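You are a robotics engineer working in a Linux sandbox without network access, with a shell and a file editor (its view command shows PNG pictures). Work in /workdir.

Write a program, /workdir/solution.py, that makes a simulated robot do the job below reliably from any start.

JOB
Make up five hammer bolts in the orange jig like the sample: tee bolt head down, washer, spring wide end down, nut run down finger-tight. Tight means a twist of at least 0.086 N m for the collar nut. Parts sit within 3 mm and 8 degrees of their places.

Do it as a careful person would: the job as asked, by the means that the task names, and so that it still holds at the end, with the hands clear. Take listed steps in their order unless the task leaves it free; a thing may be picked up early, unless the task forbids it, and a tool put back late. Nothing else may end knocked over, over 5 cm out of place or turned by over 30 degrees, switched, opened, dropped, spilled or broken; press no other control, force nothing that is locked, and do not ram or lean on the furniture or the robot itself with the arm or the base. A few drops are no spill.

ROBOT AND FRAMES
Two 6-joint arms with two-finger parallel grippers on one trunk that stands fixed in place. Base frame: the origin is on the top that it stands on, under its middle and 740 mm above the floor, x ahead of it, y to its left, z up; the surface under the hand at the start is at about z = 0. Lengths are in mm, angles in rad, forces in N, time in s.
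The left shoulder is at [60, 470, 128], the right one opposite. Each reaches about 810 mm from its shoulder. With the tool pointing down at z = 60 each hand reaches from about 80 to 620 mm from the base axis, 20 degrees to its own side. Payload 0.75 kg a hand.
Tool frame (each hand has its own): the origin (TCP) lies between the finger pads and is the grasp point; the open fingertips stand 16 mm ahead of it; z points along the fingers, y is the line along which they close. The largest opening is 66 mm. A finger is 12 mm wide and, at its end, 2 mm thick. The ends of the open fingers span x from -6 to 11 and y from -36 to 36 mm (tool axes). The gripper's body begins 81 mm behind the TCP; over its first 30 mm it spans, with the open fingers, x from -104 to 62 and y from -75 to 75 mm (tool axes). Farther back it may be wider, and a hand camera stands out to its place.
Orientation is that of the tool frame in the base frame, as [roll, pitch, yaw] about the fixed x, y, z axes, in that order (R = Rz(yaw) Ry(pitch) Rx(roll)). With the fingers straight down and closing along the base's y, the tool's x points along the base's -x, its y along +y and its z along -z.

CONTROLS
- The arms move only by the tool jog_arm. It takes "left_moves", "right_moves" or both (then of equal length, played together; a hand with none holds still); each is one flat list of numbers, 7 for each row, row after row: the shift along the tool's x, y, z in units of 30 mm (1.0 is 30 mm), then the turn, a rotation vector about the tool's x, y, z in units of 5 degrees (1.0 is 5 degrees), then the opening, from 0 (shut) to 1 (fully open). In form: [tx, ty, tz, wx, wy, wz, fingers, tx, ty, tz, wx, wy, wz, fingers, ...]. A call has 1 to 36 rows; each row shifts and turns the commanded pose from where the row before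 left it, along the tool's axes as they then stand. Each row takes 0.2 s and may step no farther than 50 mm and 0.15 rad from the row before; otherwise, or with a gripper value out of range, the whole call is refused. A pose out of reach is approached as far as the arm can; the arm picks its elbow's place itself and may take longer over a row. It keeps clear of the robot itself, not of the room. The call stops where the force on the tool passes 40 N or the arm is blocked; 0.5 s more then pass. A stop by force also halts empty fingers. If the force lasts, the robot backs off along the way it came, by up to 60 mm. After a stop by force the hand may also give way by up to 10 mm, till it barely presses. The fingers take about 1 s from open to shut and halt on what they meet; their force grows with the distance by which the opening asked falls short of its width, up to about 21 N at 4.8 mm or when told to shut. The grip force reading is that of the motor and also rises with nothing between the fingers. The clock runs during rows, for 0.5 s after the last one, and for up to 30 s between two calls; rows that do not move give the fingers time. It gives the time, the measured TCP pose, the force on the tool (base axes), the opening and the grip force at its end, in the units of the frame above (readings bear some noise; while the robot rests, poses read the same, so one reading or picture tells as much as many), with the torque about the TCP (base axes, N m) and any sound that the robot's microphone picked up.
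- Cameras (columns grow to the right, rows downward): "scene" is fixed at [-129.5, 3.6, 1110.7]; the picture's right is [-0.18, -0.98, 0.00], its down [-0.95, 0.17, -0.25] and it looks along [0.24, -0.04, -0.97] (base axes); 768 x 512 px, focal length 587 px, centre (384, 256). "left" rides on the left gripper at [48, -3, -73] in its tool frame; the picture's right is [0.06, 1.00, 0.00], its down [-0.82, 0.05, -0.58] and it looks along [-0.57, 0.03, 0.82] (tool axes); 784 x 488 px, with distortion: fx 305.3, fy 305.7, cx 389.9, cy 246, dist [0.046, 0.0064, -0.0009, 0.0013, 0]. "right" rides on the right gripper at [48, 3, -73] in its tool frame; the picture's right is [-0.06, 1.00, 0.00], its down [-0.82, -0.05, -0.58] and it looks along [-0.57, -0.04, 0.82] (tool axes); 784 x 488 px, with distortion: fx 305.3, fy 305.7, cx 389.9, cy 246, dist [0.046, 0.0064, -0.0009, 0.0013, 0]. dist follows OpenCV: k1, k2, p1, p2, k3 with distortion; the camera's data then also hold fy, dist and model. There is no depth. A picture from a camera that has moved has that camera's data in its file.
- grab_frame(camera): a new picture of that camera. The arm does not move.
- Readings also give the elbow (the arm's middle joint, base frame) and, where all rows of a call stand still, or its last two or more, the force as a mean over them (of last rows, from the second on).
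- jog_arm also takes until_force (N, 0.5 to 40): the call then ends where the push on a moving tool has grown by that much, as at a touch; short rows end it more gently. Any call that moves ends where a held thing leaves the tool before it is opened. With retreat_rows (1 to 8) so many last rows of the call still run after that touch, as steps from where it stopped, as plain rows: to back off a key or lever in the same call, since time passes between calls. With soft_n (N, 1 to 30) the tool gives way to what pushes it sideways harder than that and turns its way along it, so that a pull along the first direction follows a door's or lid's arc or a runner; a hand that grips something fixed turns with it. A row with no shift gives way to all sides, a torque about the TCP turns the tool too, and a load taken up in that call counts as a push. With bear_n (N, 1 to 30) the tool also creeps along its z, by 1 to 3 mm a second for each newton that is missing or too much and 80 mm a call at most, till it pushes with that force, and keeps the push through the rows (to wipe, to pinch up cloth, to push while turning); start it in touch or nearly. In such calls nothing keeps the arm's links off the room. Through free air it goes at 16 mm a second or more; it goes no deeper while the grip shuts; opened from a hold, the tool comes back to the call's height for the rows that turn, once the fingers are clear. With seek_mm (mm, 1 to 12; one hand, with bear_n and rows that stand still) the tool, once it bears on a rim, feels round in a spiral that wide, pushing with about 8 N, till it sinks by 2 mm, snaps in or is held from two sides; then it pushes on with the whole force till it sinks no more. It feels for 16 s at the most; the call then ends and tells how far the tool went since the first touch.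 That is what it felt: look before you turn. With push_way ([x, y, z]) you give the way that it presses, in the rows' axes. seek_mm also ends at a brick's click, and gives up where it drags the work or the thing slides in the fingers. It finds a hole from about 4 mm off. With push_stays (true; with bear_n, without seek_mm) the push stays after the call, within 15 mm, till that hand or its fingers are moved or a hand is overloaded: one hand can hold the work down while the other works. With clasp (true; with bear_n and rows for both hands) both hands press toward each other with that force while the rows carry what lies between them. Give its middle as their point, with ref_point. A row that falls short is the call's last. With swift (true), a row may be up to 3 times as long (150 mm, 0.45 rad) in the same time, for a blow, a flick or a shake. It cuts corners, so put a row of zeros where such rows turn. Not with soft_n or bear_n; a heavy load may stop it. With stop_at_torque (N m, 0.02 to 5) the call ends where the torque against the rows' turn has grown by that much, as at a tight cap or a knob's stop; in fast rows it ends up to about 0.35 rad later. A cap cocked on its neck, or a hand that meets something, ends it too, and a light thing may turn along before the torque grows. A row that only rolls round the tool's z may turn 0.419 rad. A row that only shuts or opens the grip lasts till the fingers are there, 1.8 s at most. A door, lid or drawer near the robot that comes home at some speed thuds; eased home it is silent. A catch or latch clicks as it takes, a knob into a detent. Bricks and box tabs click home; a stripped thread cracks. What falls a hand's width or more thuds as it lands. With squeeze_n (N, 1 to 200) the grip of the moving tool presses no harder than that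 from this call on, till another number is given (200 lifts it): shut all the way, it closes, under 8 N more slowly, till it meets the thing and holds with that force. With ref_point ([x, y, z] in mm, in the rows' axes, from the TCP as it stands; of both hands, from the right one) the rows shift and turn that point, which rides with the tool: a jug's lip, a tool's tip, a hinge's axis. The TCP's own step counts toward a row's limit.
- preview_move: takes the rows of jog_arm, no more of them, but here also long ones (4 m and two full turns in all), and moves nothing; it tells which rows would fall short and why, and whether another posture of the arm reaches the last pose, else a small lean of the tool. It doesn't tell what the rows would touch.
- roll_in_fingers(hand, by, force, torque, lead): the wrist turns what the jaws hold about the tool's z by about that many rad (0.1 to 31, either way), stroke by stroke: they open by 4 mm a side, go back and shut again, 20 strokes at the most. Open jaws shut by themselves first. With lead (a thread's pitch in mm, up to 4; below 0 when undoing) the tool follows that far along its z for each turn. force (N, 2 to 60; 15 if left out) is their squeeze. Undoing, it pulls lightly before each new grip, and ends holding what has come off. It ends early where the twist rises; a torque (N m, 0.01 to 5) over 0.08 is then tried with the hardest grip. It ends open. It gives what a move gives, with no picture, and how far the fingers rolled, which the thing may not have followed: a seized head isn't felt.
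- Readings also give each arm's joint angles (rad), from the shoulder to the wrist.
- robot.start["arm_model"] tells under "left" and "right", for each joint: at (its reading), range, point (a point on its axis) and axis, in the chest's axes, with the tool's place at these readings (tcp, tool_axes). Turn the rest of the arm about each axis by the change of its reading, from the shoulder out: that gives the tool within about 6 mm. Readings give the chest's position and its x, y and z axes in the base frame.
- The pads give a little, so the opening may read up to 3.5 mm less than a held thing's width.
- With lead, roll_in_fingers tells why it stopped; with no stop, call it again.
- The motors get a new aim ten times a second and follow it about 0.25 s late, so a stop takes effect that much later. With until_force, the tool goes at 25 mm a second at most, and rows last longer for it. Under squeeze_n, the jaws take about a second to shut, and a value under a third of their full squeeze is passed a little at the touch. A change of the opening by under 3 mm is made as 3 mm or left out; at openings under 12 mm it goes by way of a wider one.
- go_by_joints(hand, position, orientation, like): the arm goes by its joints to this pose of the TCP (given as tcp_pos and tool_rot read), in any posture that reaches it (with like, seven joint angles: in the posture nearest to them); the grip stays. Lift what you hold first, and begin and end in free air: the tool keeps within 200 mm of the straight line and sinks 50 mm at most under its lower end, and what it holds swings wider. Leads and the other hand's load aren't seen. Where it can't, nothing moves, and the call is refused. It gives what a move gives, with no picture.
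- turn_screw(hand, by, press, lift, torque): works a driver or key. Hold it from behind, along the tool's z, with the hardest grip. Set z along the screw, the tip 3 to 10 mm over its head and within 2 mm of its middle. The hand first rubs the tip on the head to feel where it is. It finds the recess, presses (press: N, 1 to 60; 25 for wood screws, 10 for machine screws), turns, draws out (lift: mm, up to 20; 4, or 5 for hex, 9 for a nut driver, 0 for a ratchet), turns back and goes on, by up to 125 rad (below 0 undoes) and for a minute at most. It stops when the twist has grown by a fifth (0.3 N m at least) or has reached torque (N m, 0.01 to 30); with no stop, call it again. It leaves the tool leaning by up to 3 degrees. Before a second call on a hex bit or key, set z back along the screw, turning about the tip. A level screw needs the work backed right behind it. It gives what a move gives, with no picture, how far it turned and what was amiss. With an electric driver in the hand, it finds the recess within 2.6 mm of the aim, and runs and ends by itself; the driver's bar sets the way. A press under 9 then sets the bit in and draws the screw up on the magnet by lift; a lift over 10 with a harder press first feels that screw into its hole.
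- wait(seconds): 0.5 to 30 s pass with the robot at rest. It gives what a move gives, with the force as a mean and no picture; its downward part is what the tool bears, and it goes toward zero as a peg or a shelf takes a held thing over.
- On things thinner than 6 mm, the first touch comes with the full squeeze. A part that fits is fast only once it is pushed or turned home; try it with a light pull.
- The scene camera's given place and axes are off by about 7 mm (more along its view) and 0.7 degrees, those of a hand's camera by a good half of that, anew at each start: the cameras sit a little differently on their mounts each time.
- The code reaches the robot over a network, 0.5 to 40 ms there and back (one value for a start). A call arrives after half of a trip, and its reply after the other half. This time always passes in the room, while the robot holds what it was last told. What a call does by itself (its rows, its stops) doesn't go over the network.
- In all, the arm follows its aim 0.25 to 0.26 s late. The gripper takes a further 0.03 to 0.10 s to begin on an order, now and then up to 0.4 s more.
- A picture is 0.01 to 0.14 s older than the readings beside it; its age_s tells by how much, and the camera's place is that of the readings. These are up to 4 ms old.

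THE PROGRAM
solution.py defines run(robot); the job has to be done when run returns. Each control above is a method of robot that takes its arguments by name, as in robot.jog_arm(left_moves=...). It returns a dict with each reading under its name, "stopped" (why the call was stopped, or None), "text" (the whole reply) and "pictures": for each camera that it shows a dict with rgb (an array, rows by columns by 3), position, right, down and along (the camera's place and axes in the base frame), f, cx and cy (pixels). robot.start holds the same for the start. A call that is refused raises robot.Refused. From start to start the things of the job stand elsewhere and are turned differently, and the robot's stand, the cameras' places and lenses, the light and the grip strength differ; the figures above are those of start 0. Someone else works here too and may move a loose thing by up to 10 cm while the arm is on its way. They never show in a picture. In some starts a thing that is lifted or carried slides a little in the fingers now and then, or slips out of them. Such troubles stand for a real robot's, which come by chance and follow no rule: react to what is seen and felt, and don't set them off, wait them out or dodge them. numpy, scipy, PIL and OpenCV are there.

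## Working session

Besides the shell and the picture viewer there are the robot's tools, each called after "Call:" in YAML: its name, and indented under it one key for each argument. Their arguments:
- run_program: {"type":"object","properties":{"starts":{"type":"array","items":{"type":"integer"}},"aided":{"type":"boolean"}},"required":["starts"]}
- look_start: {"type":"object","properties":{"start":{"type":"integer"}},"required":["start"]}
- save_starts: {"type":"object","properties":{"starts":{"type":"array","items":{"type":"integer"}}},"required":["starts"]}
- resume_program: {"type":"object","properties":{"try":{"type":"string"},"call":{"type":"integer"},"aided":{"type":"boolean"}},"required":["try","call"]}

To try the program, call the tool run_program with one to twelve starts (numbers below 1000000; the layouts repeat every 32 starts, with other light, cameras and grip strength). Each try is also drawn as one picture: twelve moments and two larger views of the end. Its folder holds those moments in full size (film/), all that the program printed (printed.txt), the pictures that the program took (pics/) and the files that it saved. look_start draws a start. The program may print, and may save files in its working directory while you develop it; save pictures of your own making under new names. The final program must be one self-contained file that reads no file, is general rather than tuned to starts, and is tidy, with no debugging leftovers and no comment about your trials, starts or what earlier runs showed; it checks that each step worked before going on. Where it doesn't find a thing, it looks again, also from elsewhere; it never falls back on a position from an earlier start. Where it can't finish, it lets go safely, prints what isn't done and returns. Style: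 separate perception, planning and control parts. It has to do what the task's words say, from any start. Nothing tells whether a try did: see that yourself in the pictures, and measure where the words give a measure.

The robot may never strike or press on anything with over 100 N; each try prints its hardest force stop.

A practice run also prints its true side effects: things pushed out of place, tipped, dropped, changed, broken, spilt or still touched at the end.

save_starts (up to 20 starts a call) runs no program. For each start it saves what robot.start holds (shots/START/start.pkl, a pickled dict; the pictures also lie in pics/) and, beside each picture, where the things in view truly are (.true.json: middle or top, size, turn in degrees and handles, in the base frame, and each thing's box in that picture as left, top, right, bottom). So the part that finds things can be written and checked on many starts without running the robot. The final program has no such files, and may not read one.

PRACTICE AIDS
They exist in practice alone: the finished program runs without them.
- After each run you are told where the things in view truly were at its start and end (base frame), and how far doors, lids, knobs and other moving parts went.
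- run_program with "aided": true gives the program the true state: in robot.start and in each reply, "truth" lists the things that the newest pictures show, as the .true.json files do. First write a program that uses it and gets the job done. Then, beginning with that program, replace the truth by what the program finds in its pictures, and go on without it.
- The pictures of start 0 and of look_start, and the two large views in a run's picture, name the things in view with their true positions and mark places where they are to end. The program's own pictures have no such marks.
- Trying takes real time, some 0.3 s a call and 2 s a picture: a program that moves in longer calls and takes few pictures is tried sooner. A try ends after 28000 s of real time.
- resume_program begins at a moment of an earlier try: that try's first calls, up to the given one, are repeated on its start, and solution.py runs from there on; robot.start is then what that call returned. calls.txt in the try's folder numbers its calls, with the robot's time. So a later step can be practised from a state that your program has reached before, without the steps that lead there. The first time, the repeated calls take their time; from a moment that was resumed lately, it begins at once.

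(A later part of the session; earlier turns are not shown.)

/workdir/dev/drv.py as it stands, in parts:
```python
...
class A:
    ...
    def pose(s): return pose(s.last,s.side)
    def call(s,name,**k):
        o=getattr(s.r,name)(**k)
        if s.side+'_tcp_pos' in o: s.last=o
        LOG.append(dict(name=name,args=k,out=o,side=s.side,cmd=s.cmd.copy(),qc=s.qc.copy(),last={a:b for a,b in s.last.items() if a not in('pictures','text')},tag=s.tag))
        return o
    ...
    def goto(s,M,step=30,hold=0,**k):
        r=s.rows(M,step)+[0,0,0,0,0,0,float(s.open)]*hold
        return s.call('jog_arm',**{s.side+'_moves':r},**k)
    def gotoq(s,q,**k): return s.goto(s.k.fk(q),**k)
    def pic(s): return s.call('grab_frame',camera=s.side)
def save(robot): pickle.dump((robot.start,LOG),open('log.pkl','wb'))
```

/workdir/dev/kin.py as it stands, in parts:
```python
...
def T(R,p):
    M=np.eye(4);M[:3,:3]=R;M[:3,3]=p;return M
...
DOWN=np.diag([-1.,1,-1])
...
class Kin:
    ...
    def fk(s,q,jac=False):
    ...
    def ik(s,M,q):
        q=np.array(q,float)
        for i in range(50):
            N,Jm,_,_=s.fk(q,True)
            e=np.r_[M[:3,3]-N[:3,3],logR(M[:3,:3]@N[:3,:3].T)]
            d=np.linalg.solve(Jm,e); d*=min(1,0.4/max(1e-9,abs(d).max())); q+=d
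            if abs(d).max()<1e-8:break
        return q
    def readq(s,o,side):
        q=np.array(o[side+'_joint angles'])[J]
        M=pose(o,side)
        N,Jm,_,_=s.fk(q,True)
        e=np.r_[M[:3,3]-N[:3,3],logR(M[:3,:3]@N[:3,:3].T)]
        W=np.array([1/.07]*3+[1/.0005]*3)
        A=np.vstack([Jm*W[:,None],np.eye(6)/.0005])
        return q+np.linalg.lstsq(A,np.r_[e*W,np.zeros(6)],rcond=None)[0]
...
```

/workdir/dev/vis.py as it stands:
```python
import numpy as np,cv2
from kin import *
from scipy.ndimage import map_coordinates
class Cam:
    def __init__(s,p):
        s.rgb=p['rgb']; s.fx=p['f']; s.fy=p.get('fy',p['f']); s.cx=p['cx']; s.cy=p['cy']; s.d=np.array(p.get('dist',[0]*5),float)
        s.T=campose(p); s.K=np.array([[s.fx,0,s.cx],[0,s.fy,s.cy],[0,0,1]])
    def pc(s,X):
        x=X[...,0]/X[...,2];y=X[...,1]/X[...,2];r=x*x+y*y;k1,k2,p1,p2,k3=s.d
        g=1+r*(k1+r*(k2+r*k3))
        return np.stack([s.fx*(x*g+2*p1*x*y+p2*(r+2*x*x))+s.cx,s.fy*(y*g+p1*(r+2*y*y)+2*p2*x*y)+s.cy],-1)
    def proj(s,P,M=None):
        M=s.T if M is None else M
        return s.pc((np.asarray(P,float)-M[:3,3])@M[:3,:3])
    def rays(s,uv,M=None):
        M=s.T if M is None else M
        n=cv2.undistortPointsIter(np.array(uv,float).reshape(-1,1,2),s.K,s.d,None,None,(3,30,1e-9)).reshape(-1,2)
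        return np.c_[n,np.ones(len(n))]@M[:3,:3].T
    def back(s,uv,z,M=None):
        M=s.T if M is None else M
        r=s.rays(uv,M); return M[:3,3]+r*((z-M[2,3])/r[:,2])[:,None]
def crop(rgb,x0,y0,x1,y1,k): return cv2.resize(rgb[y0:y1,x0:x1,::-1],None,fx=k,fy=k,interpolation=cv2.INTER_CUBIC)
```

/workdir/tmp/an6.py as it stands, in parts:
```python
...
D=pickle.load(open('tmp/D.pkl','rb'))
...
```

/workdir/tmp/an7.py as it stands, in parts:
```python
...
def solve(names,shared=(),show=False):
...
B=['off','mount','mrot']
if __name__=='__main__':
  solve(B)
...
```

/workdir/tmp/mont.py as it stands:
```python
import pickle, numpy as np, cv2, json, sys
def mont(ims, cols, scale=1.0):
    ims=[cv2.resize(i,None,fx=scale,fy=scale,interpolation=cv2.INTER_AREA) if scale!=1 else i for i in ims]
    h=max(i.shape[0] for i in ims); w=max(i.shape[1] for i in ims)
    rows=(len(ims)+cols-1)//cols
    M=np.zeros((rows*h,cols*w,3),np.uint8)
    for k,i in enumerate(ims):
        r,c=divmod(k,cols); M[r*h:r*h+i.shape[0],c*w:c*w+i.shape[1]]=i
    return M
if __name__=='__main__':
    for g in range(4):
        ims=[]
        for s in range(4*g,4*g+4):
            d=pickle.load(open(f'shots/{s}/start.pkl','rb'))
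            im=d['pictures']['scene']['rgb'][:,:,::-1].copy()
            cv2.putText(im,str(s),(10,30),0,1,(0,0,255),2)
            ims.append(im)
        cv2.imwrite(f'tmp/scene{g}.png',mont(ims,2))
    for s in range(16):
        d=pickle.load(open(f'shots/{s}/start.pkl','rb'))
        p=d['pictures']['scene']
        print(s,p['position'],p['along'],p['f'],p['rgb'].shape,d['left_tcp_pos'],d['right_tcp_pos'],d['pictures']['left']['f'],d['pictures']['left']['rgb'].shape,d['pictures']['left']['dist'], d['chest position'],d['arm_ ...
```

```bash
cd /workdir; cat > tmp/an8.py <<'EOF'
src=open('tmp/an7.py').read().replace("__name__=='__main__'","0");exec(src)
R=solve(B+['bt'],show=True)
for n in D[0]['X']:
    if n not in B+['bt']: solve(B+['bt',n]);solve(B+['bt'],[n])
for d,r in zip(D,R):
    if d['s']==0: print(d['a'],d['n'],r*[1,1,1,57,57,57],np.sqrt(np.diag(d['cov']))*[1,1,1,57,57,57])
EOF
python3 tmp/an8.py
```

```text
['bt'] () cost 684 evid 1372 n 630 [1.19 0.24 0.43 0.07 0.36 0.05] [ 2.83 -0.12 -0.13]
    bt
[[-17.09  -1.05  -0.15]
 [ 10.48  -2.17  -0.23]
 [  3.87   4.5    0.79]
 [  2.28  -0.77   0.54]
 [ -0.15  -0.33   1.16]
 [ -0.09  -0.16   1.03]]
['bt', 'br'] () cost 562 evid 1289 n 630 [1.14 0.25 0.43 0.06 0.38 0.04] [ 3.31 -0.06 -0.19]
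['bt'] ['br'] cost 620 evid 1320 n 630 [1.22 0.26 0.47 0.07 0.35 0.05] [ 3.36 -0.03 -0.27]
['bt', 'link'] () cost 677 evid 1414 n 630 [1.18 0.23 0.45 0.07 0.35 0.05] [ 2.97 -0.13 -0.19]
['bt'] ['link'] cost 681 evid 1381 n 630 [1.17 0.23 0.44 0.07 0.35 0.05] [ 2.88 -0.1  -0.17]
['bt', 'gain'] () cost 624 evid 1539 n 630 [1.15 0.23 0.43 0.07 0.35 0.05] [ 3.32  0.03 -0.35]
['bt'] ['gain'] cost 651 evid 1389 n 630 [1.17 0.2  0.43 0.07 0.35 0.05] [ 3.33 -0.05 -0.39]
['bt', 'grav'] () cost 648 evid 1457 n 630 [1.23 0.25 0.44 0.06 0.37 0.05] [ 3.09 -0.14 -0.22]
['bt'] ['grav'] cost 668 evid 1384 n 630 [1.2  0.23 0.47 0.06 0.36 0.05] [ 2.99 -0.02 -0.24]
['bt', 'dirn'] () cost 636 evid 1597 n 630 [1.21 0.2  0.42 0.06 0.34 0.05] [ 2.77  0.03 -0.21]
['bt'] ['dirn'] cost 673 evid 1418 n 630 [1.23 0.24 0.48 0.07 0.35 0.05] [ 2.69 -0.12 -0.17]
['bt', 'torque'] () cost 647 evid 1526 n 630 [1.19 0.22 0.41 0.07 0.36 0.05] [ 2.77 -0.12 -0.15]
['bt'] ['torque'] cost 678 evid 1411 n 630 [1.24 0.25 0.47 0.06 0.35 0.05] [ 2.75 -0.13 -0.12]
['bt', 'gsign'] () cost 658 evid 1474 n 630 [1.22 0.23 0.45 0.06 0.36 0.05] [ 2.72 -0.06 -0.19]
['bt'] ['gsign'] cost 675 evid 1390 n 630 [1.21 0.23 0.43 0.07 0.35 0.05] [ 2.68 -0.09 -0.17]
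['bt', 'sin'] () cost 591 evid 1617 n 630 [1.11 0.21 0.42 0.06 0.35 0.05] [ 3.36  0.04 -0.42]
['bt'] ['sin'] cost 642 evid 1410 n 630 [1.16 0.19 0.4  0.06 0.36 0.05] [ 3.41 -0.03 -0.43]
['bt', 'sin2'] () cost 584 evid 1677 n 630 [1.12 0.2  0.4  0.06 0.34 0.05] [ 3.3   0.14 -0.4 ]
['bt'] ['sin2'] cost 640 evid 1420 n 630 [1.17 0.19 0.39 0.06 0.36 0.05] [ 3.43 -0.02 -0.43]
['bt', 'skew'] () cost 643 evid 1437 n 630 [1.17 0.22 0.45 0.06 0.33 0.04] [ 2.55 -0.2  -0.17]
['bt'] ['skew'] cost 669 evid 1385 n 630 [1.26 0.25 0.46 0.07 0.36 0.06] [ 2.6  -0.08 -0.17]
['bt', 'side'] () cost 650 evid 1384 n 630 [1.18 0.22 0.46 0.07 0.31 0.05] [ 2.81 -0.23 -0.14]
['bt'] ['side'] cost 683 evid 1384 n 630 [1.17 0.23 0.43 0.07 0.35 0.05] [ 2.84 -0.24 -0.12]
left 169 [-0.72 -0.07  0.4  -0.05 -0.17  0.02] [1.07 0.16 0.31 0.04 0.27 0.02]
left 159 [-0.77  0.1  -0.61  0.11 -0.21  0.07] [0.73 0.23 0.32 0.05 0.19 0.02]
left 127 [-1.64  0.76 -1.54 -0.19 -0.53 -0.04] [1.21 0.42 0.75 0.13 0.26 0.04]
left 118 [ 0.07 -0.13  0.01  0.03 -0.1  -0.01] [0.4  0.25 0.19 0.07 0.14 0.03]
left 177 [-0.43 -0.16  0.09  0.01 -0.08 -0.03] [0.5  0.22 0.15 0.04 0.12 0.02]
left 235 [-0.26 -0.06  0.18  0.01 -0.07  0.02] [0.38 0.12 0.15 0.03 0.1  0.01]
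left 112 [-2.87 -0.86 -0.22  0.16 -0.67  0.03] [2.23 0.83 0.61 0.2  0.55 0.04]
left 160 [ 0.34  0.08 -0.01  0.06 -0.03 -0.04] [0.64 0.33 0.29 0.07 0.17 0.04]
left 127 [-0.9   0.06 -0.42 -0.08 -0.29  0.07] [0.47 0.22 0.12 0.06 0.15 0.02]
left 131 [ 0.12 -0.3   0.08  0.09  0.18 -0.06] [0.77 0.38 0.3  0.08 0.18 0.04]
left 208 [-0.06  0.03 -0.13  0.02 -0.06  0.04] [0.32 0.16 0.17 0.03 0.1  0.02]
left 130 [-1.8   0.48 -0.56 -0.24 -0.48 -0.03] [2.43 0.24 0.52 0.07 0.6  0.02]
left 122 [-0.03 -0.16  0.03 -0.02 -0.01  0.07] [0.55 0.23 0.2  0.05 0.15 0.03]
left 138 [-2.63 -0.23 -0.42  0.04 -0.78 -0.04] [1.19 0.27 0.35 0.09 0.36 0.02]
left 140 [-0.39 -0.06 -0.42  0.08 -0.1  -0.07] [0.84 0.16 0.25 0.04 0.25 0.02]
left 142 [-0.19 -0.11 -0.55  0.06 -0.06  0.08] [0.74 0.55 0.39 0.11 0.19 0.06]
right 193 [ 0.1  -0.1  -0.07 -0.01  0.03 -0.02] [0.53 0.24 0.18 0.05 0.14 0.02]
right 129 [ 7.25 -0.09 -0.27  0.06  2.2  -0.02] [2.82 0.32 0.17 0.1  0.86 0.02]
right 181 [-0.24  0.33  0.08 -0.08 -0.12 -0.02] [0.44 0.22 0.14 0.05 0.12 0.02]
right 146 [ 0.31  0.26  0.43 -0.03  0.1   0.03] [0.34 0.21 0.26 0.05 0.13 0.04]
right 224 [ 3.33 -0.23 -0.18 -0.    0.81  0.  ] [1.47 0.18 0.21 0.04 0.35 0.01]
right 139 [ 0.11  0.13  0.11 -0.04  0.06 -0.02] [0.52 0.19 0.32 0.04 0.17 0.03]
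right 162 [-1.17 -0.11 -0.19 -0.   -0.39 -0.02] [0.94 0.2  0.34 0.07 0.3  0.02]
right 132 [ 0.68 -0.07  0.47  0.04  0.13  0.02] [0.77 0.49 0.3  0.1  0.18 0.04]
right 95 [ 0.1  -1.96  0.5   0.16  0.06  0.14] [1.68 1.52 1.18 0.24 0.38 0.15]
right 217 [-0.11 -0.04 -0.41  0.03 -0.02 -0.05] [0.51 0.16 0.19 0.04 0.15 0.02]
right 141 [-0.86  0.   -0.29  0.03 -0.32  0.01] [0.57 0.23 0.2  0.06 0.16 0.02]
right 94 [ 0.64  0.03  0.48 -0.06  0.15  0.03] [0.85 0.87 0.52 0.26 0.28 0.12]
right 154 [-1.23 -0.1  -0.64  0.04 -0.41 -0.01] [1.01 0.23 0.37 0.06 0.31 0.02]
right 130 [-4.67 -0.44 -1.04  0.04 -0.93  0.04] [0.93 0.47 0.29 0.09 0.2  0.03]
right 124 [ 0.31 -0.   -0.12  0.02  0.14 -0.06] [0.42 0.12 0.13 0.03 0.12 0.01]
right 181 [ 0.47 -0.32  0.21  0.06  0.1   0.05] [0.51 0.27 0.27 0.05 0.14 0.03]
right 152 [-3.57 -0.49 -1.17  0.15 -1.06  0.02] [1.67 0.26 0.55 0.09 0.53 0.02]
right 166 [ 1.4   0.13 -0.11 -0.03  0.47 -0.03] [0.42 0.18 0.16 0.05 0.12 0.02]
right 145 [-0.65  0.18  0.24  0.01 -0.2  -0.01] [0.44 0.18 0.1  0.05 0.13 0.02]
right 212 [-0.49 -0.25 -0.18  0.04 -0.04  0.07] [0.56 0.25 0.21 0.04 0.13 0.02]
```

```bash
cd /workdir
cat > solution.py <<'EOF'
import sys; sys.path.insert(0,'/workdir/dev')
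from drv import *
np.set_printoptions(precision=1,suppress=True,linewidth=200)
def run(robot):
    L=A(robot,'left');R=A(robot,'right')
    R.goto(T(DOWN,[250,-330,150]))
    L.goto(T(DOWN,[300,60,100]))
    q0=L.qc.copy()
    for j,st in ((4,.001),(3,.001),(0,.0005),(2,.001)):
        L.tag=('sweep',j)
        for k in list(range(1,26))+list(range(24,-1,-1)):
            q=q0.copy();q[j]+=k*st
            L.gotoq(q)
    L.tag='joints'
    for p in ([200,150,120],[300,60,110],[300,60,110],[301,60,110]):
        L.cmd=T(DOWN,p);L.qc=L.k.ik(L.cmd,L.qc)
        o=L.call('go_by_joints',hand='left',position=p,orientation=[np.pi,0,np.pi]);print('gbj',o['clock'],(L.q()-L.qc)*1e3,o['left_wrist_force'])
        o=L.goto(L.cmd);print('  still',o['clock'],(L.q()-L.qc)*1e3,o['left_mean force'])
    L.tag='open'
    for a,p in ((L,[130,100,100]),(R,[130,-100,100])):
        a.goto(T(DOWN,[p[0],p[1],150]));a.goto(T(DOWN,p));a.tag='open'
        for w in (1,.8,.6,.45,.3,.18,0):
            a.open=w;o=a.goto(a.cmd,hold=3);a.pic();print(w,o[a.side+'_gripper_width'],o[a.side+'_grasp_force'],o['clock'])
        if a is L: a.goto(T(DOWN,[200,200,150]))
    R.tag='touch'
    R.goto(T(DOWN,[130,-100,40]))
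    for z in range(35,-15,-4):
        o=R.goto(T(DOWN,[130,-100,z]),hold=2);print(z,R.pose()[:3,3],o['right_mean force'],(R.q()-R.qc)*1e3)
    R.goto(T(DOWN,[130,-100,60]))
    o=R.goto(T(DOWN,[130,-100,-30]),until_force=6);print(o['text'][:900])
    for i in range(2): o=R.goto(R.cmd);print(R.pose()[:3,3],o['right_mean force'])
    M=R.cmd.copy();M[2,3]+=40;o=R.goto(M,hold=2);print(R.pose()[:3,3],o['right_mean force'])
    save(robot)
EOF
```

```text
(no output)
```

Call:
run_program:
  starts: [0]

```text
start 0: the program ran to its end; ended at 207 s after 262 calls; force stops 1, the hardest at 44 N; side effects: none; picture: runs/007_start0/film.png
truly, at the start (base frame, mm): tee bolt middle [91.0, 261.0, 26.0], turned -32.0 degrees; wide washer middle [350.0, 345.0, 20.0], turned -90.0 degrees; cone spring middle [172.0, -239.0, 12.0], turned -70.0 degrees; tee bolt middle [215.0, 285.0, 32.0], turned -90.0 degrees; wide washer middle [350.0, 285.0, 20.0], turned -90.0 degrees; cone spring middle [168.0, -316.0, 12.0], turned 15.0 degrees; tee bolt middle [237.0, 94.0, 26.0], turned 165.0 degrees; wide washer middle [350.0, 225.0, 20.0], turned -90.0 degrees; cone spring middle [340.0, -375.0, 12.0], turned 51.0 degrees; tee bolt middle [275.0, 315.0, 32.0], turned -90.0 degrees; wide washer middle [410.0, 315.0, 20.0], turned -90.0 degrees; cone spring middle [288.0, -289.0, 12.0], turned 147.0 degrees; tee bolt middle [275.0, 255.0, 32.0], turned -90.0 degrees; wide washer middle [410.0, 255.0, 20.0], turned -90.0 degrees; cone spring middle [230.0, -262.0, 12.0], turned -172.0 degrees; collar nut middle [381.0, -179.0, 7.0], turned 128.0 degrees
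truly, at the end (base frame, mm): tee bolt middle [91.0, 261.0, 26.0], turned -32.0 degrees; wide washer middle [350.0, 345.0, 20.0], turned -90.0 degrees; cone spring middle [172.0, -239.0, 12.0], turned -70.0 degrees; tee bolt middle [215.0, 285.0, 32.0], turned -90.0 degrees; wide washer middle [350.0, 285.0, 20.0], turned -90.0 degrees; cone spring middle [168.0, -316.0, 12.0], turned 15.0 degrees; tee bolt middle [237.0, 94.0, 26.0], turned 165.0 degrees; wide washer middle [350.0, 225.0, 20.0], turned -90.0 degrees; cone spring middle [340.0, -375.0, 12.0], turned 51.0 degrees; tee bolt middle [275.0, 315.0, 32.0], turned -90.0 degrees; wide washer middle [410.0, 315.0, 20.0], turned -90.0 degrees; cone spring middle [288.0, -289.0, 12.0], turned 147.0 degrees; wide washer middle [410.0, 255.0, 20.0], turned -90.0 degrees; cone spring middle [230.0, -262.0, 12.0], turned -172.0 degrees; collar nut middle [381.0, -179.0, 7.0], turned 128.0 degrees; collar nut middle [374.0, -301.0, 7.0], turned 83.0 degrees
 8.6 -1.9  0.   1.7] [-6.41, 9.71, -2.09]
gbj 154.6 [ 3.8  5.3 11.3 -1.9 -1.   2.2] [-5.7, 9.3, -2.1]
  still 155.4 [ 3.8  5.5 11.  -1.9 -1.2  2.1] [-6.04, 8.66, -1.46]
1 66.0 0.1 159.5
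0.8 52.8 0.0 161.1
0.6 40.0 0.1 162.6
0.45 30.0 0.0 164.2
0.3 20.0 0.0 165.7
0.18 12.0 0.1 167.3
0 0.0 16.8 168.8
1 66.0 0.1 174.9
0.8 52.8 0.0 176.5
0.6 40.0 0.2 178.0
0.45 30.0 0.0 179.6
0.3 20.0 0.0 181.1
0.18 12.0 0.1 182.6
0 0.0 16.6 184.2
35 [130.  -95.8  41. ] [-0.4, 1.68, 4.32] [  4.7  -6.3 -14.5  -6.1   8.4  10.2]
31 [130.3 -95.6  36.2] [-0.22, 1.46, 4.26] [  4.2  -4.9 -13.6  -6.3   5.3  10.1]
27 [130.1 -96.4  31.9] [-0.12, 1.39, 4.06] [ 4.3 -6.5 -9.8 -6.5  3.9 10.2]
23 [131.  -96.3  28.6] [-0.29, 1.41, 4.03] [  2.1  -7.8 -11.   -6.4   5.6  10.1]
19 [131.7 -96.5  24.7] [-0.58, 1.43, 4.1] [ -0.1  -7.7 -11.4  -6.1   6.9   7. ]
15 [131.8 -97.2  19.8] [-0.37, 1.39, 3.91] [-0.3 -8.  -7.5 -6.8  3.2  8.1]
11 [131.7 -96.8  17.2] [0.28, 1.72, 4.0] [ -0.2 -10.7  -9.   -6.1   6.2   7. ]
7 [132.  -96.6  15.2] [-0.03, 0.04, 13.03] [ -0.7 -14.4 -11.7  -6.3  12.5   6.8]
3 [132.  -96.6  15.2] [-1.39, -2.46, 21.63] [ -0.7 -23.2 -14.5  -6.4  23.7   6.8]
-1 [131.9 -96.7  15.2] [-2.47, -6.53, 29.8] [ -0.5 -34.5 -13.6  -6.7  29.4   7.1]
-5 [131.9 -97.1  15.4] [-2.92, -9.35, 37.25] [ -0.1 -45.  -14.7  -8.1  40.5   8.7]
-9 [132.  -95.6  15.3] [-0.1, 0.16, 4.06] [  0.3 -53.5 -17.7  -8.2  45.    8.9]
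-13 [132.  -95.6  15.3] [-1.07, -3.9, 17.59] [  0.2 -62.8 -20.1  -8.   56.4   9.3]
clock: 204.6
left_tcp_pos: [198.7, 200.6, 143.0]
left_tool_rot: [3.12, -0.014, -3.136]
left_wrist_force: [-1.3, 0.2, 1.1]
left_torque: [-0.04, -0.04, -0.04]
left_gripper_width: 0.0
left_grasp_force: 16.1
left_joint angles: [1.093, -0.124, 0.0, 2.0, 0.003, 1.29, 1.096]
left_elbow: [69.9, 449.8, 433.1]
right_tcp_pos: [131.3, -96.0, 15.3]
right_tool_rot: [3.117, 0.011, 3.138]
right_wrist_force: [-0.5, -3.1, -2.1]
right_torque: [0.3, -0.09, 0.01]
right_gripper_width: 0.0
right_grasp_force: 0.0
right_joint angles: [1.386, 0.278, 0.0, 1.958, -0.005, 0.88, 1.391]
right_elbow: [86.1, -333.1, 399.9]
right joints allow a turn about the tool's z of: [1.571, -4.363]
chest position: [0.1, -0.2, 127.9]
chest axes: [[1.0, 0.0, 0.0], [0.0, 1.0, 0.0], [0.0, 0.0, 1.0]]
stops so far: 1, the hardest at 44 N
stopped in row 3 (right hand): the force on the tool changed by as much as was asked; the commanded p
[131.3 -96.1  15.3] [-0.46, -1.52, -1.41]
[131.3 -96.1  15.3] [0.08, 0.38, -0.48]
[ 130.1 -100.3   44.9] [0.41, -0.07, -6.14]
```

```bash
cd /workdir; cat runs/007_start0/printed.txt | head -70 | grep -v "^left_\|chest"; cat > tmp/an1.py <<'EOF'
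import sys; sys.path.insert(0,'/workdir/dev')
from kin import *
import pickle
np.set_printoptions(precision=1,suppress=True,linewidth=400)
st,LOG=pickle.load(open('runs/007_start0/log.pkl','rb'))
K={s:Kin(st,s) for s in('left','right')}
for j in (4,3,0,2):
    E=[e for e in LOG if e['tag']==('sweep',j)]
    q0=E[-1]['qc']
    Q=np.array([(K['left'].readq(e['last'],'left')-q0)*1e3 for e in E])
    print('joint',j,'others ptp',np.ptp(Q,axis=0))
    print(' up',Q[:25,j]);print(' dn',Q[25:,j])
    tau=np.array([K['left'].fk(q0,True)[1].T@np.r_[np.array(e['last']['left_wrist_force'])/1e3,e['last']['left_torque']] for e in E])
    d=np.array([(e['qc']-q0)[j]*1e3 for e in E])-Q[:,j]
    print(' kp',np.polyfit(d,tau[:,j]*1e3,1),np.std(tau[:,j]*1e3-np.polyval(np.polyfit(d,tau[:,j]*1e3,1),d)))
EOF
python3 tmp/an1.py
```

```text
gbj 149.7 [-2.6 36.9 -7.4 -2.4  9.4 -3.3] [5.8, -9.7, -0.6]
  still 150.4 [-2.2 35.4 -4.7 -2.6  9.8 -3.1] [5.09, -10.35, 0.18]
gbj 151.8 [ 3.5  4.9 13.8 -2.1 -1.5  2.1] [-5.2, 11.0, -2.6]
  still 152.5 [ 3.2  7.1  9.7 -2.2  0.3  2. ] [-7.12, 11.23, -2.15]
gbj 153.2 [ 2.8  6.9  9.1 -1.9 -0.2  1.8] [-6.7, 10.4, -1.6]
  still 153.9 [ 2.7  7.2  8.6 -1.9  0.   1.7] [-6.41, 9.71, -2.09]
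gbj 154.6 [ 3.8  5.3 11.3 -1.9 -1.   2.2] [-5.7, 9.3, -2.1]
  still 155.4 [ 3.8  5.5 11.  -1.9 -1.2  2.1] [-6.04, 8.66, -1.46]
1 66.0 0.1 159.5
0.8 52.8 0.0 161.1
0.6 40.0 0.1 162.6
0.45 30.0 0.0 164.2
0.3 20.0 0.0 165.7
0.18 12.0 0.1 167.3
0 0.0 16.8 168.8
1 66.0 0.1 174.9
0.8 52.8 0.0 176.5
0.6 40.0 0.2 178.0
0.45 30.0 0.0 179.6
0.3 20.0 0.0 181.1
0.18 12.0 0.1 182.6
0 0.0 16.6 184.2
35 [130.  -95.8  41. ] [-0.4, 1.68, 4.32] [  4.7  -6.3 -14.5  -6.1   8.4  10.2]
31 [130.3 -95.6  36.2] [-0.22, 1.46, 4.26] [  4.2  -4.9 -13.6  -6.3   5.3  10.1]
27 [130.1 -96.4  31.9] [-0.12, 1.39, 4.06] [ 4.3 -6.5 -9.8 -6.5  3.9 10.2]
23 [131.  -96.3  28.6] [-0.29, 1.41, 4.03] [  2.1  -7.8 -11.   -6.4   5.6  10.1]
19 [131.7 -96.5  24.7] [-0.58, 1.43, 4.1] [ -0.1  -7.7 -11.4  -6.1   6.9   7. ]
15 [131.8 -97.2  19.8] [-0.37, 1.39, 3.91] [-0.3 -8.  -7.5 -6.8  3.2  8.1]
11 [131.7 -96.8  17.2] [0.28, 1.72, 4.0] [ -0.2 -10.7  -9.   -6.1   6.2   7. ]
7 [132.  -96.6  15.2] [-0.03, 0.04, 13.03] [ -0.7 -14.4 -11.7  -6.3  12.5   6.8]
3 [132.  -96.6  15.2] [-1.39, -2.46, 21.63] [ -0.7 -23.2 -14.5  -6.4  23.7   6.8]
-1 [131.9 -96.7  15.2] [-2.47, -6.53, 29.8] [ -0.5 -34.5 -13.6  -6.7  29.4   7.1]
-5 [131.9 -97.1  15.4] [-2.92, -9.35, 37.25] [ -0.1 -45.  -14.7  -8.1  40.5   8.7]
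-9 [132.  -95.6  15.3] [-0.1, 0.16, 4.06] [  0.3 -53.5 -17.7  -8.2  45.    8.9]
-13 [132.  -95.6  15.3] [-1.07, -3.9, 17.59] [  0.2 -62.8 -20.1  -8.   56.4   9.3]
clock: 204.6
right_tcp_pos: [131.3, -96.0, 15.3]
right_tool_rot: [3.117, 0.011, 3.138]
right_wrist_force: [-0.5, -3.1, -2.1]
right_torque: [0.3, -0.09, 0.01]
right_gripper_width: 0.0
right_grasp_force: 0.0
right_joint angles: [1.386, 0.278, 0.0, 1.958, -0.005, 0.88, 1.391]
right_elbow: [86.1, -333.1, 399.9]
right joints allow a turn about the tool's z of: [1.571, -4.363]
stops so far: 1, the hardest at 44 N
stopped in row 3 (right hand): the force on the tool changed by as much as was asked; the commanded p
[131.3 -96.1  15.3] [-0.46, -1.52, -1.41]
[131.3 -96.1  15.3] [0.08, 0.38, -0.48]
[ 130.1 -100.3   44.9] [0.41, -0.07, -6.14]
joint 4 others ptp [ 8.6  7.8  9.6  2.4 19.1  8.6]
 up [ 8.6  7.8  8.4  8.1  7.   6.9  8.4  8.3  8.3  8.2  8.4  8.3  8.3  8.6  8.7 10.4 10.3 12.8 19.1 19.1 19.1 24.6 24.7 24.7 24.6]
 dn [24.6 24.5 25.3 25.3 25.8 26.  26.  23.  22.8 22.2 22.1 22.1 22.  21.8 18.9 18.8 18.7 12.9 11.4 12.  11.9 11.8 10.8 10.8 10.7]
 kp [ -18.  1090.7] 707.951330866191
joint 3 others ptp [ 1.5  3.1  7.4 22.3 10.8  5.7]
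 up [-5.4 -5.6 -2.7 -2.8 -2.4 -2.4 -2.4 -0.5  0.9  0.5  0.7  2.7  3.6  3.6  8.   8.   8.   8.  10.7 10.7 10.7 10.7 13.5 13.5 16.5]
 dn [16.5 16.5 16.5 16.5 16.5 16.7 16.4 16.5 16.4 16.  16.4 16.7 10.8 10.8 10.8 10.8 10.8 10.7 -0.8 -1.8 -1.7 -2.4 -2.5 -2.7 -2.5]
 kp [-26.4 136.4] 111.421676990458
joint 0 others ptp [9.  1.5 4.2 2.1 3.9 8.7]
 up [1.5 1.5 1.3 1.1 1.1 1.  1.2 1.5 1.6 2.3 2.8 2.9 4.6 4.7 4.8 4.8 6.4 6.7 7.1 7.1 7.1 9.1 9.2 9.2 9.6]
 dn [9.7 9.9 9.9 9.9 9.9 9.9 9.9 9.7 9.6 9.3 9.3 9.2 9.4 8.8 8.7 8.6 8.4 6.6 5.4 5.4 5.4 3.8 3.3 3.2 3.1]
 kp [-65.7   0.9] 224.75387697007253
joint 2 others ptp [ 4.9  3.2 16.   7.7 11.5  5.8]
 up [ 0.5  0.5  0.9  2.5  2.2  2.3  2.2  2.9  8.8  9.1  9.7  9.6  9.8 10.  10.  10.9 10.  10.9 11.  11.4 11.5 15.6 15.6 15.7 16.2]
 dn [16.4 16.5 15.8 13.3 13.1 11.9  9.5  7.6  6.   5.7  5.9  5.9  5.9  5.   4.5  5.9  6.   6.2  6.2  6.   4.7  4.3  4.2  3.   2.8]
 kp [ 32.1 445.2] 1731.511888596145
```

```bash
cd /workdir; cat > tmp/an1.py <<'EOF'
import sys; sys.path.insert(0,'/workdir/dev')
from kin import *
import pickle
np.set_printoptions(precision=1,suppress=True,linewidth=400)
st,LOG=pickle.load(open('runs/007_start0/log.pkl','rb'))
K={s:Kin(st,s) for s in('left','right')}
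for e in LOG:
    if e['out']['stopped']: print(e['out']['stopped'],'|',e['out']['text'].split('chest axes')[1][55:])
E=[e for e in LOG if e['tag']==('sweep',3)]
q0=E[-1]['qc']
for e in E[:40]:
    tau=K['left'].fk(q0,True)[1].T@np.r_[np.array(e['last']['left_wrist_force'])/1e3,np.array(e['last']['left_torque'])]
    tau=K['left'].fk(q0,True)[1].T@np.r_[np.array(e['last']['left_wrist_force']),1e3*np.array(e['last']['left_torque'])]/1e3
    print(round((e['qc']-q0)[3]*1e3),(K['left'].readq(e['last'],'left')-q0)*1e3,np.round(tau*100).astype(int),e['last']['clock'])
EOF
python3 tmp/an1.py
```

```text
stopped in row 3 (right hand): the force on the tool passed its limit at 44 N (the readings are from after the stop); the commanded pose is now the measured one | tops so far: 1, the hardest at 44 N
stopped in row 3 (right hand): the force on the tool passed its limit at 44 N (the readings are from after the stop); the commanded pose is now the measured one
stopped in row 3 (right hand): the force on the tool changed by as much as was asked; the commanded pose now lies on the row's line, as far along as the tool got | tops so far: 1, the hardest at 44 N
stopped in row 3 (right hand): the force on the tool changed by as much as was asked; the commanded pose now lies on the row's line, as far along as the tool got
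1 [ 1.1  0.1 -4.7 -5.4  9.9  2. ] [  5 -48 -10   4  38  -2] 41.1
2 [ 1.3  0.8 -4.1 -5.6  6.5  2.1] [ 27 -21 -18  21  19   3] 41.8
3 [ 1.3  1.1 -4.  -2.7  6.   3.8] [  -3 -124 -191   -7  -68    0] 42.5
4 [ 1.3  0.5 -2.6 -2.8  4.9  3.7] [  20 -137 -217    4  -79    2] 43.2
5 [ 1.2  1.3 -3.6 -2.4  5.5  3.7] [ 12  72 187   2 105   4] 44.0
6 [ 1.1  0.7 -2.7 -2.4  5.   3.6] [  6 -14  43  -3  40  -2] 44.7
7 [ 1.2  1.3 -3.6 -2.4  5.5  3.7] [-17  78 217 -10 127   0] 45.4
8 [ 1.4  1.1 -3.8 -0.5  6.1  3.5] [-16  19  82 -14  53  -1] 46.1
9 [ 1.2  0.9 -3.3  0.9  5.5  3.3] [-32 -75 -98 -24 -36  -2] 46.9
10 [ 1.4  0.8 -2.7  0.5  5.4  3.4] [ -68  -71 -102  -36  -41   -3] 47.6
11 [ 1.9  0.7 -2.5  0.7  5.4  3.6] [-12   8  53 -13  36  -2] 48.3
12 [ 2.3  0.9 -2.6  2.7  5.2  3.6] [-60  31 123 -35  65  -3] 49.0
13 [ 2.2  1.5 -3.7  3.6  6.2  3.4] [  1  44 126  -9  60  -4] 49.7
14 [ 2.3  1.7 -3.9  3.6  6.1  3.5] [-37  47 157 -22  83  -3] 50.5
15 [ 1.9  1.7 -4.3  8.   6.1  3.8] [ 13 -10  30   0  28  -2] 51.2
16 [ 1.9  2.1 -4.8  8.   6.4  3.8] [  9 -10  36  -1  33   1] 51.9
17 [ 1.9  2.1 -4.8  8.   6.4  3.8] [ -7  88 207 -10 113  -4] 52.6
18 [ 2.   2.2 -4.9  8.   6.3  3.8] [ -8  55 192 -12 117  -3] 53.3
19 [ 2.2  2.3 -5.  10.7  6.3  3.6] [-30 -44  30 -20  43  -1] 54.0
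20 [ 2.2  2.3 -5.  10.7  6.3  3.6] [-19 -26  19 -17  26  -2] 54.8
21 [ 2.4  2.3 -4.5 10.7  6.3  3.7] [ 37 -25  13   6  22  -2] 55.5
22 [ 2.4  2.2 -4.5 10.7  6.4  3.7] [ -5  55 211 -10 134  -4] 56.2
23 [ 2.6  2.3 -4.7 13.5  6.2  3.5] [  6  80 202  -4 110  -2] 56.9
24 [ 2.5  2.7 -5.4 13.5  6.4  3.4] [-11  50 195 -13 124  -1] 57.6
25 [ 2.   2.  -5.  16.5  6.6  3.9] [-29  29 153 -20 112  -4] 58.4
24 [ 2.1  2.3 -5.1 16.5  6.4  3.9] [68 -7  9 24 11  1] 59.1
23 [ 2.1  2.3 -5.1 16.5  6.4  3.9] [ 22 -33  18   4  27   1] 59.8
22 [ 2.   2.2 -4.9 16.5  6.5  3.8] [ 28 -53  26   2  44   1] 60.5
21 [ 2.   2.3 -4.8 16.5  6.3  3.8] [ -6 -78 -49 -10  12  -2] 61.2
20 [ 2.   2.5 -4.8 16.5  6.2  3.8] [ 52 -74 -44  15  16   0] 62.0
19 [ 1.9  2.4  0.2 16.7  1.3  2.7] [ -13  -99 -243    5 -121    5] 62.7
18 [ 2.   2.5  0.4 16.4  1.3  3.8] [  23 -132 -285   19 -143    1] 63.4
17 [ 2.1  2.7  0.3 16.5  1.1  3.8] [  16 -125 -222   11  -93    1] 64.1
16 [ 2.   2.3  1.3 16.4  0.5  3.8] [  29  -86 -179   17  -79    1] 64.8
15 [ 2.1  2.7  1.4 16.   0.9  3.9] [   6  -87 -173   11  -75    4] 65.5
14 [ 2.   2.4  2.  16.4 -0.7  3.8] [ 20 -51 -57  17  -6   5] 66.3
13 [ 1.6  2.7  1.4 16.7 -0.9  3.6] [ 59 -31 -56  34 -14   6] 67.0
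12 [ 1.7  2.7  0.8 10.8  2.7  3.3] [ -4 122 318   3 176   1] 67.8
11 [ 1.6  2.8  0.5 10.8  2.6  3.3] [ 22  29 101  17  79   1] 68.5
10 [ 1.6  2.4  1.1 10.8  1.7  3.3] [ -1  52 100   6  65   0] 69.2
```

```bash
cd /workdir
cat > tmp/an9.py <<'EOF'
import sys; sys.path.insert(0,'/workdir/dev'); sys.path.insert(0,'/workdir/tmp')
from jig import *
from mont import mont
import pickle
st,LOG=pickle.load(open('runs/007_start0/log.pkl','rb'))
E=[e for e in LOG if e['name']=='grab_frame']
P=[e['out']['pictures'][e['side']]['rgb'] for e in E]
g=lambda im:(255*(im/255.)**.6).astype(np.uint8)
top=mont([g(P[i])[...,::-1] for i in (0,2,4,5)],2)
cv2.imwrite('tmp/a.png',top)
EOF
python3 tmp/an9.py
```

```text
(no output)
```

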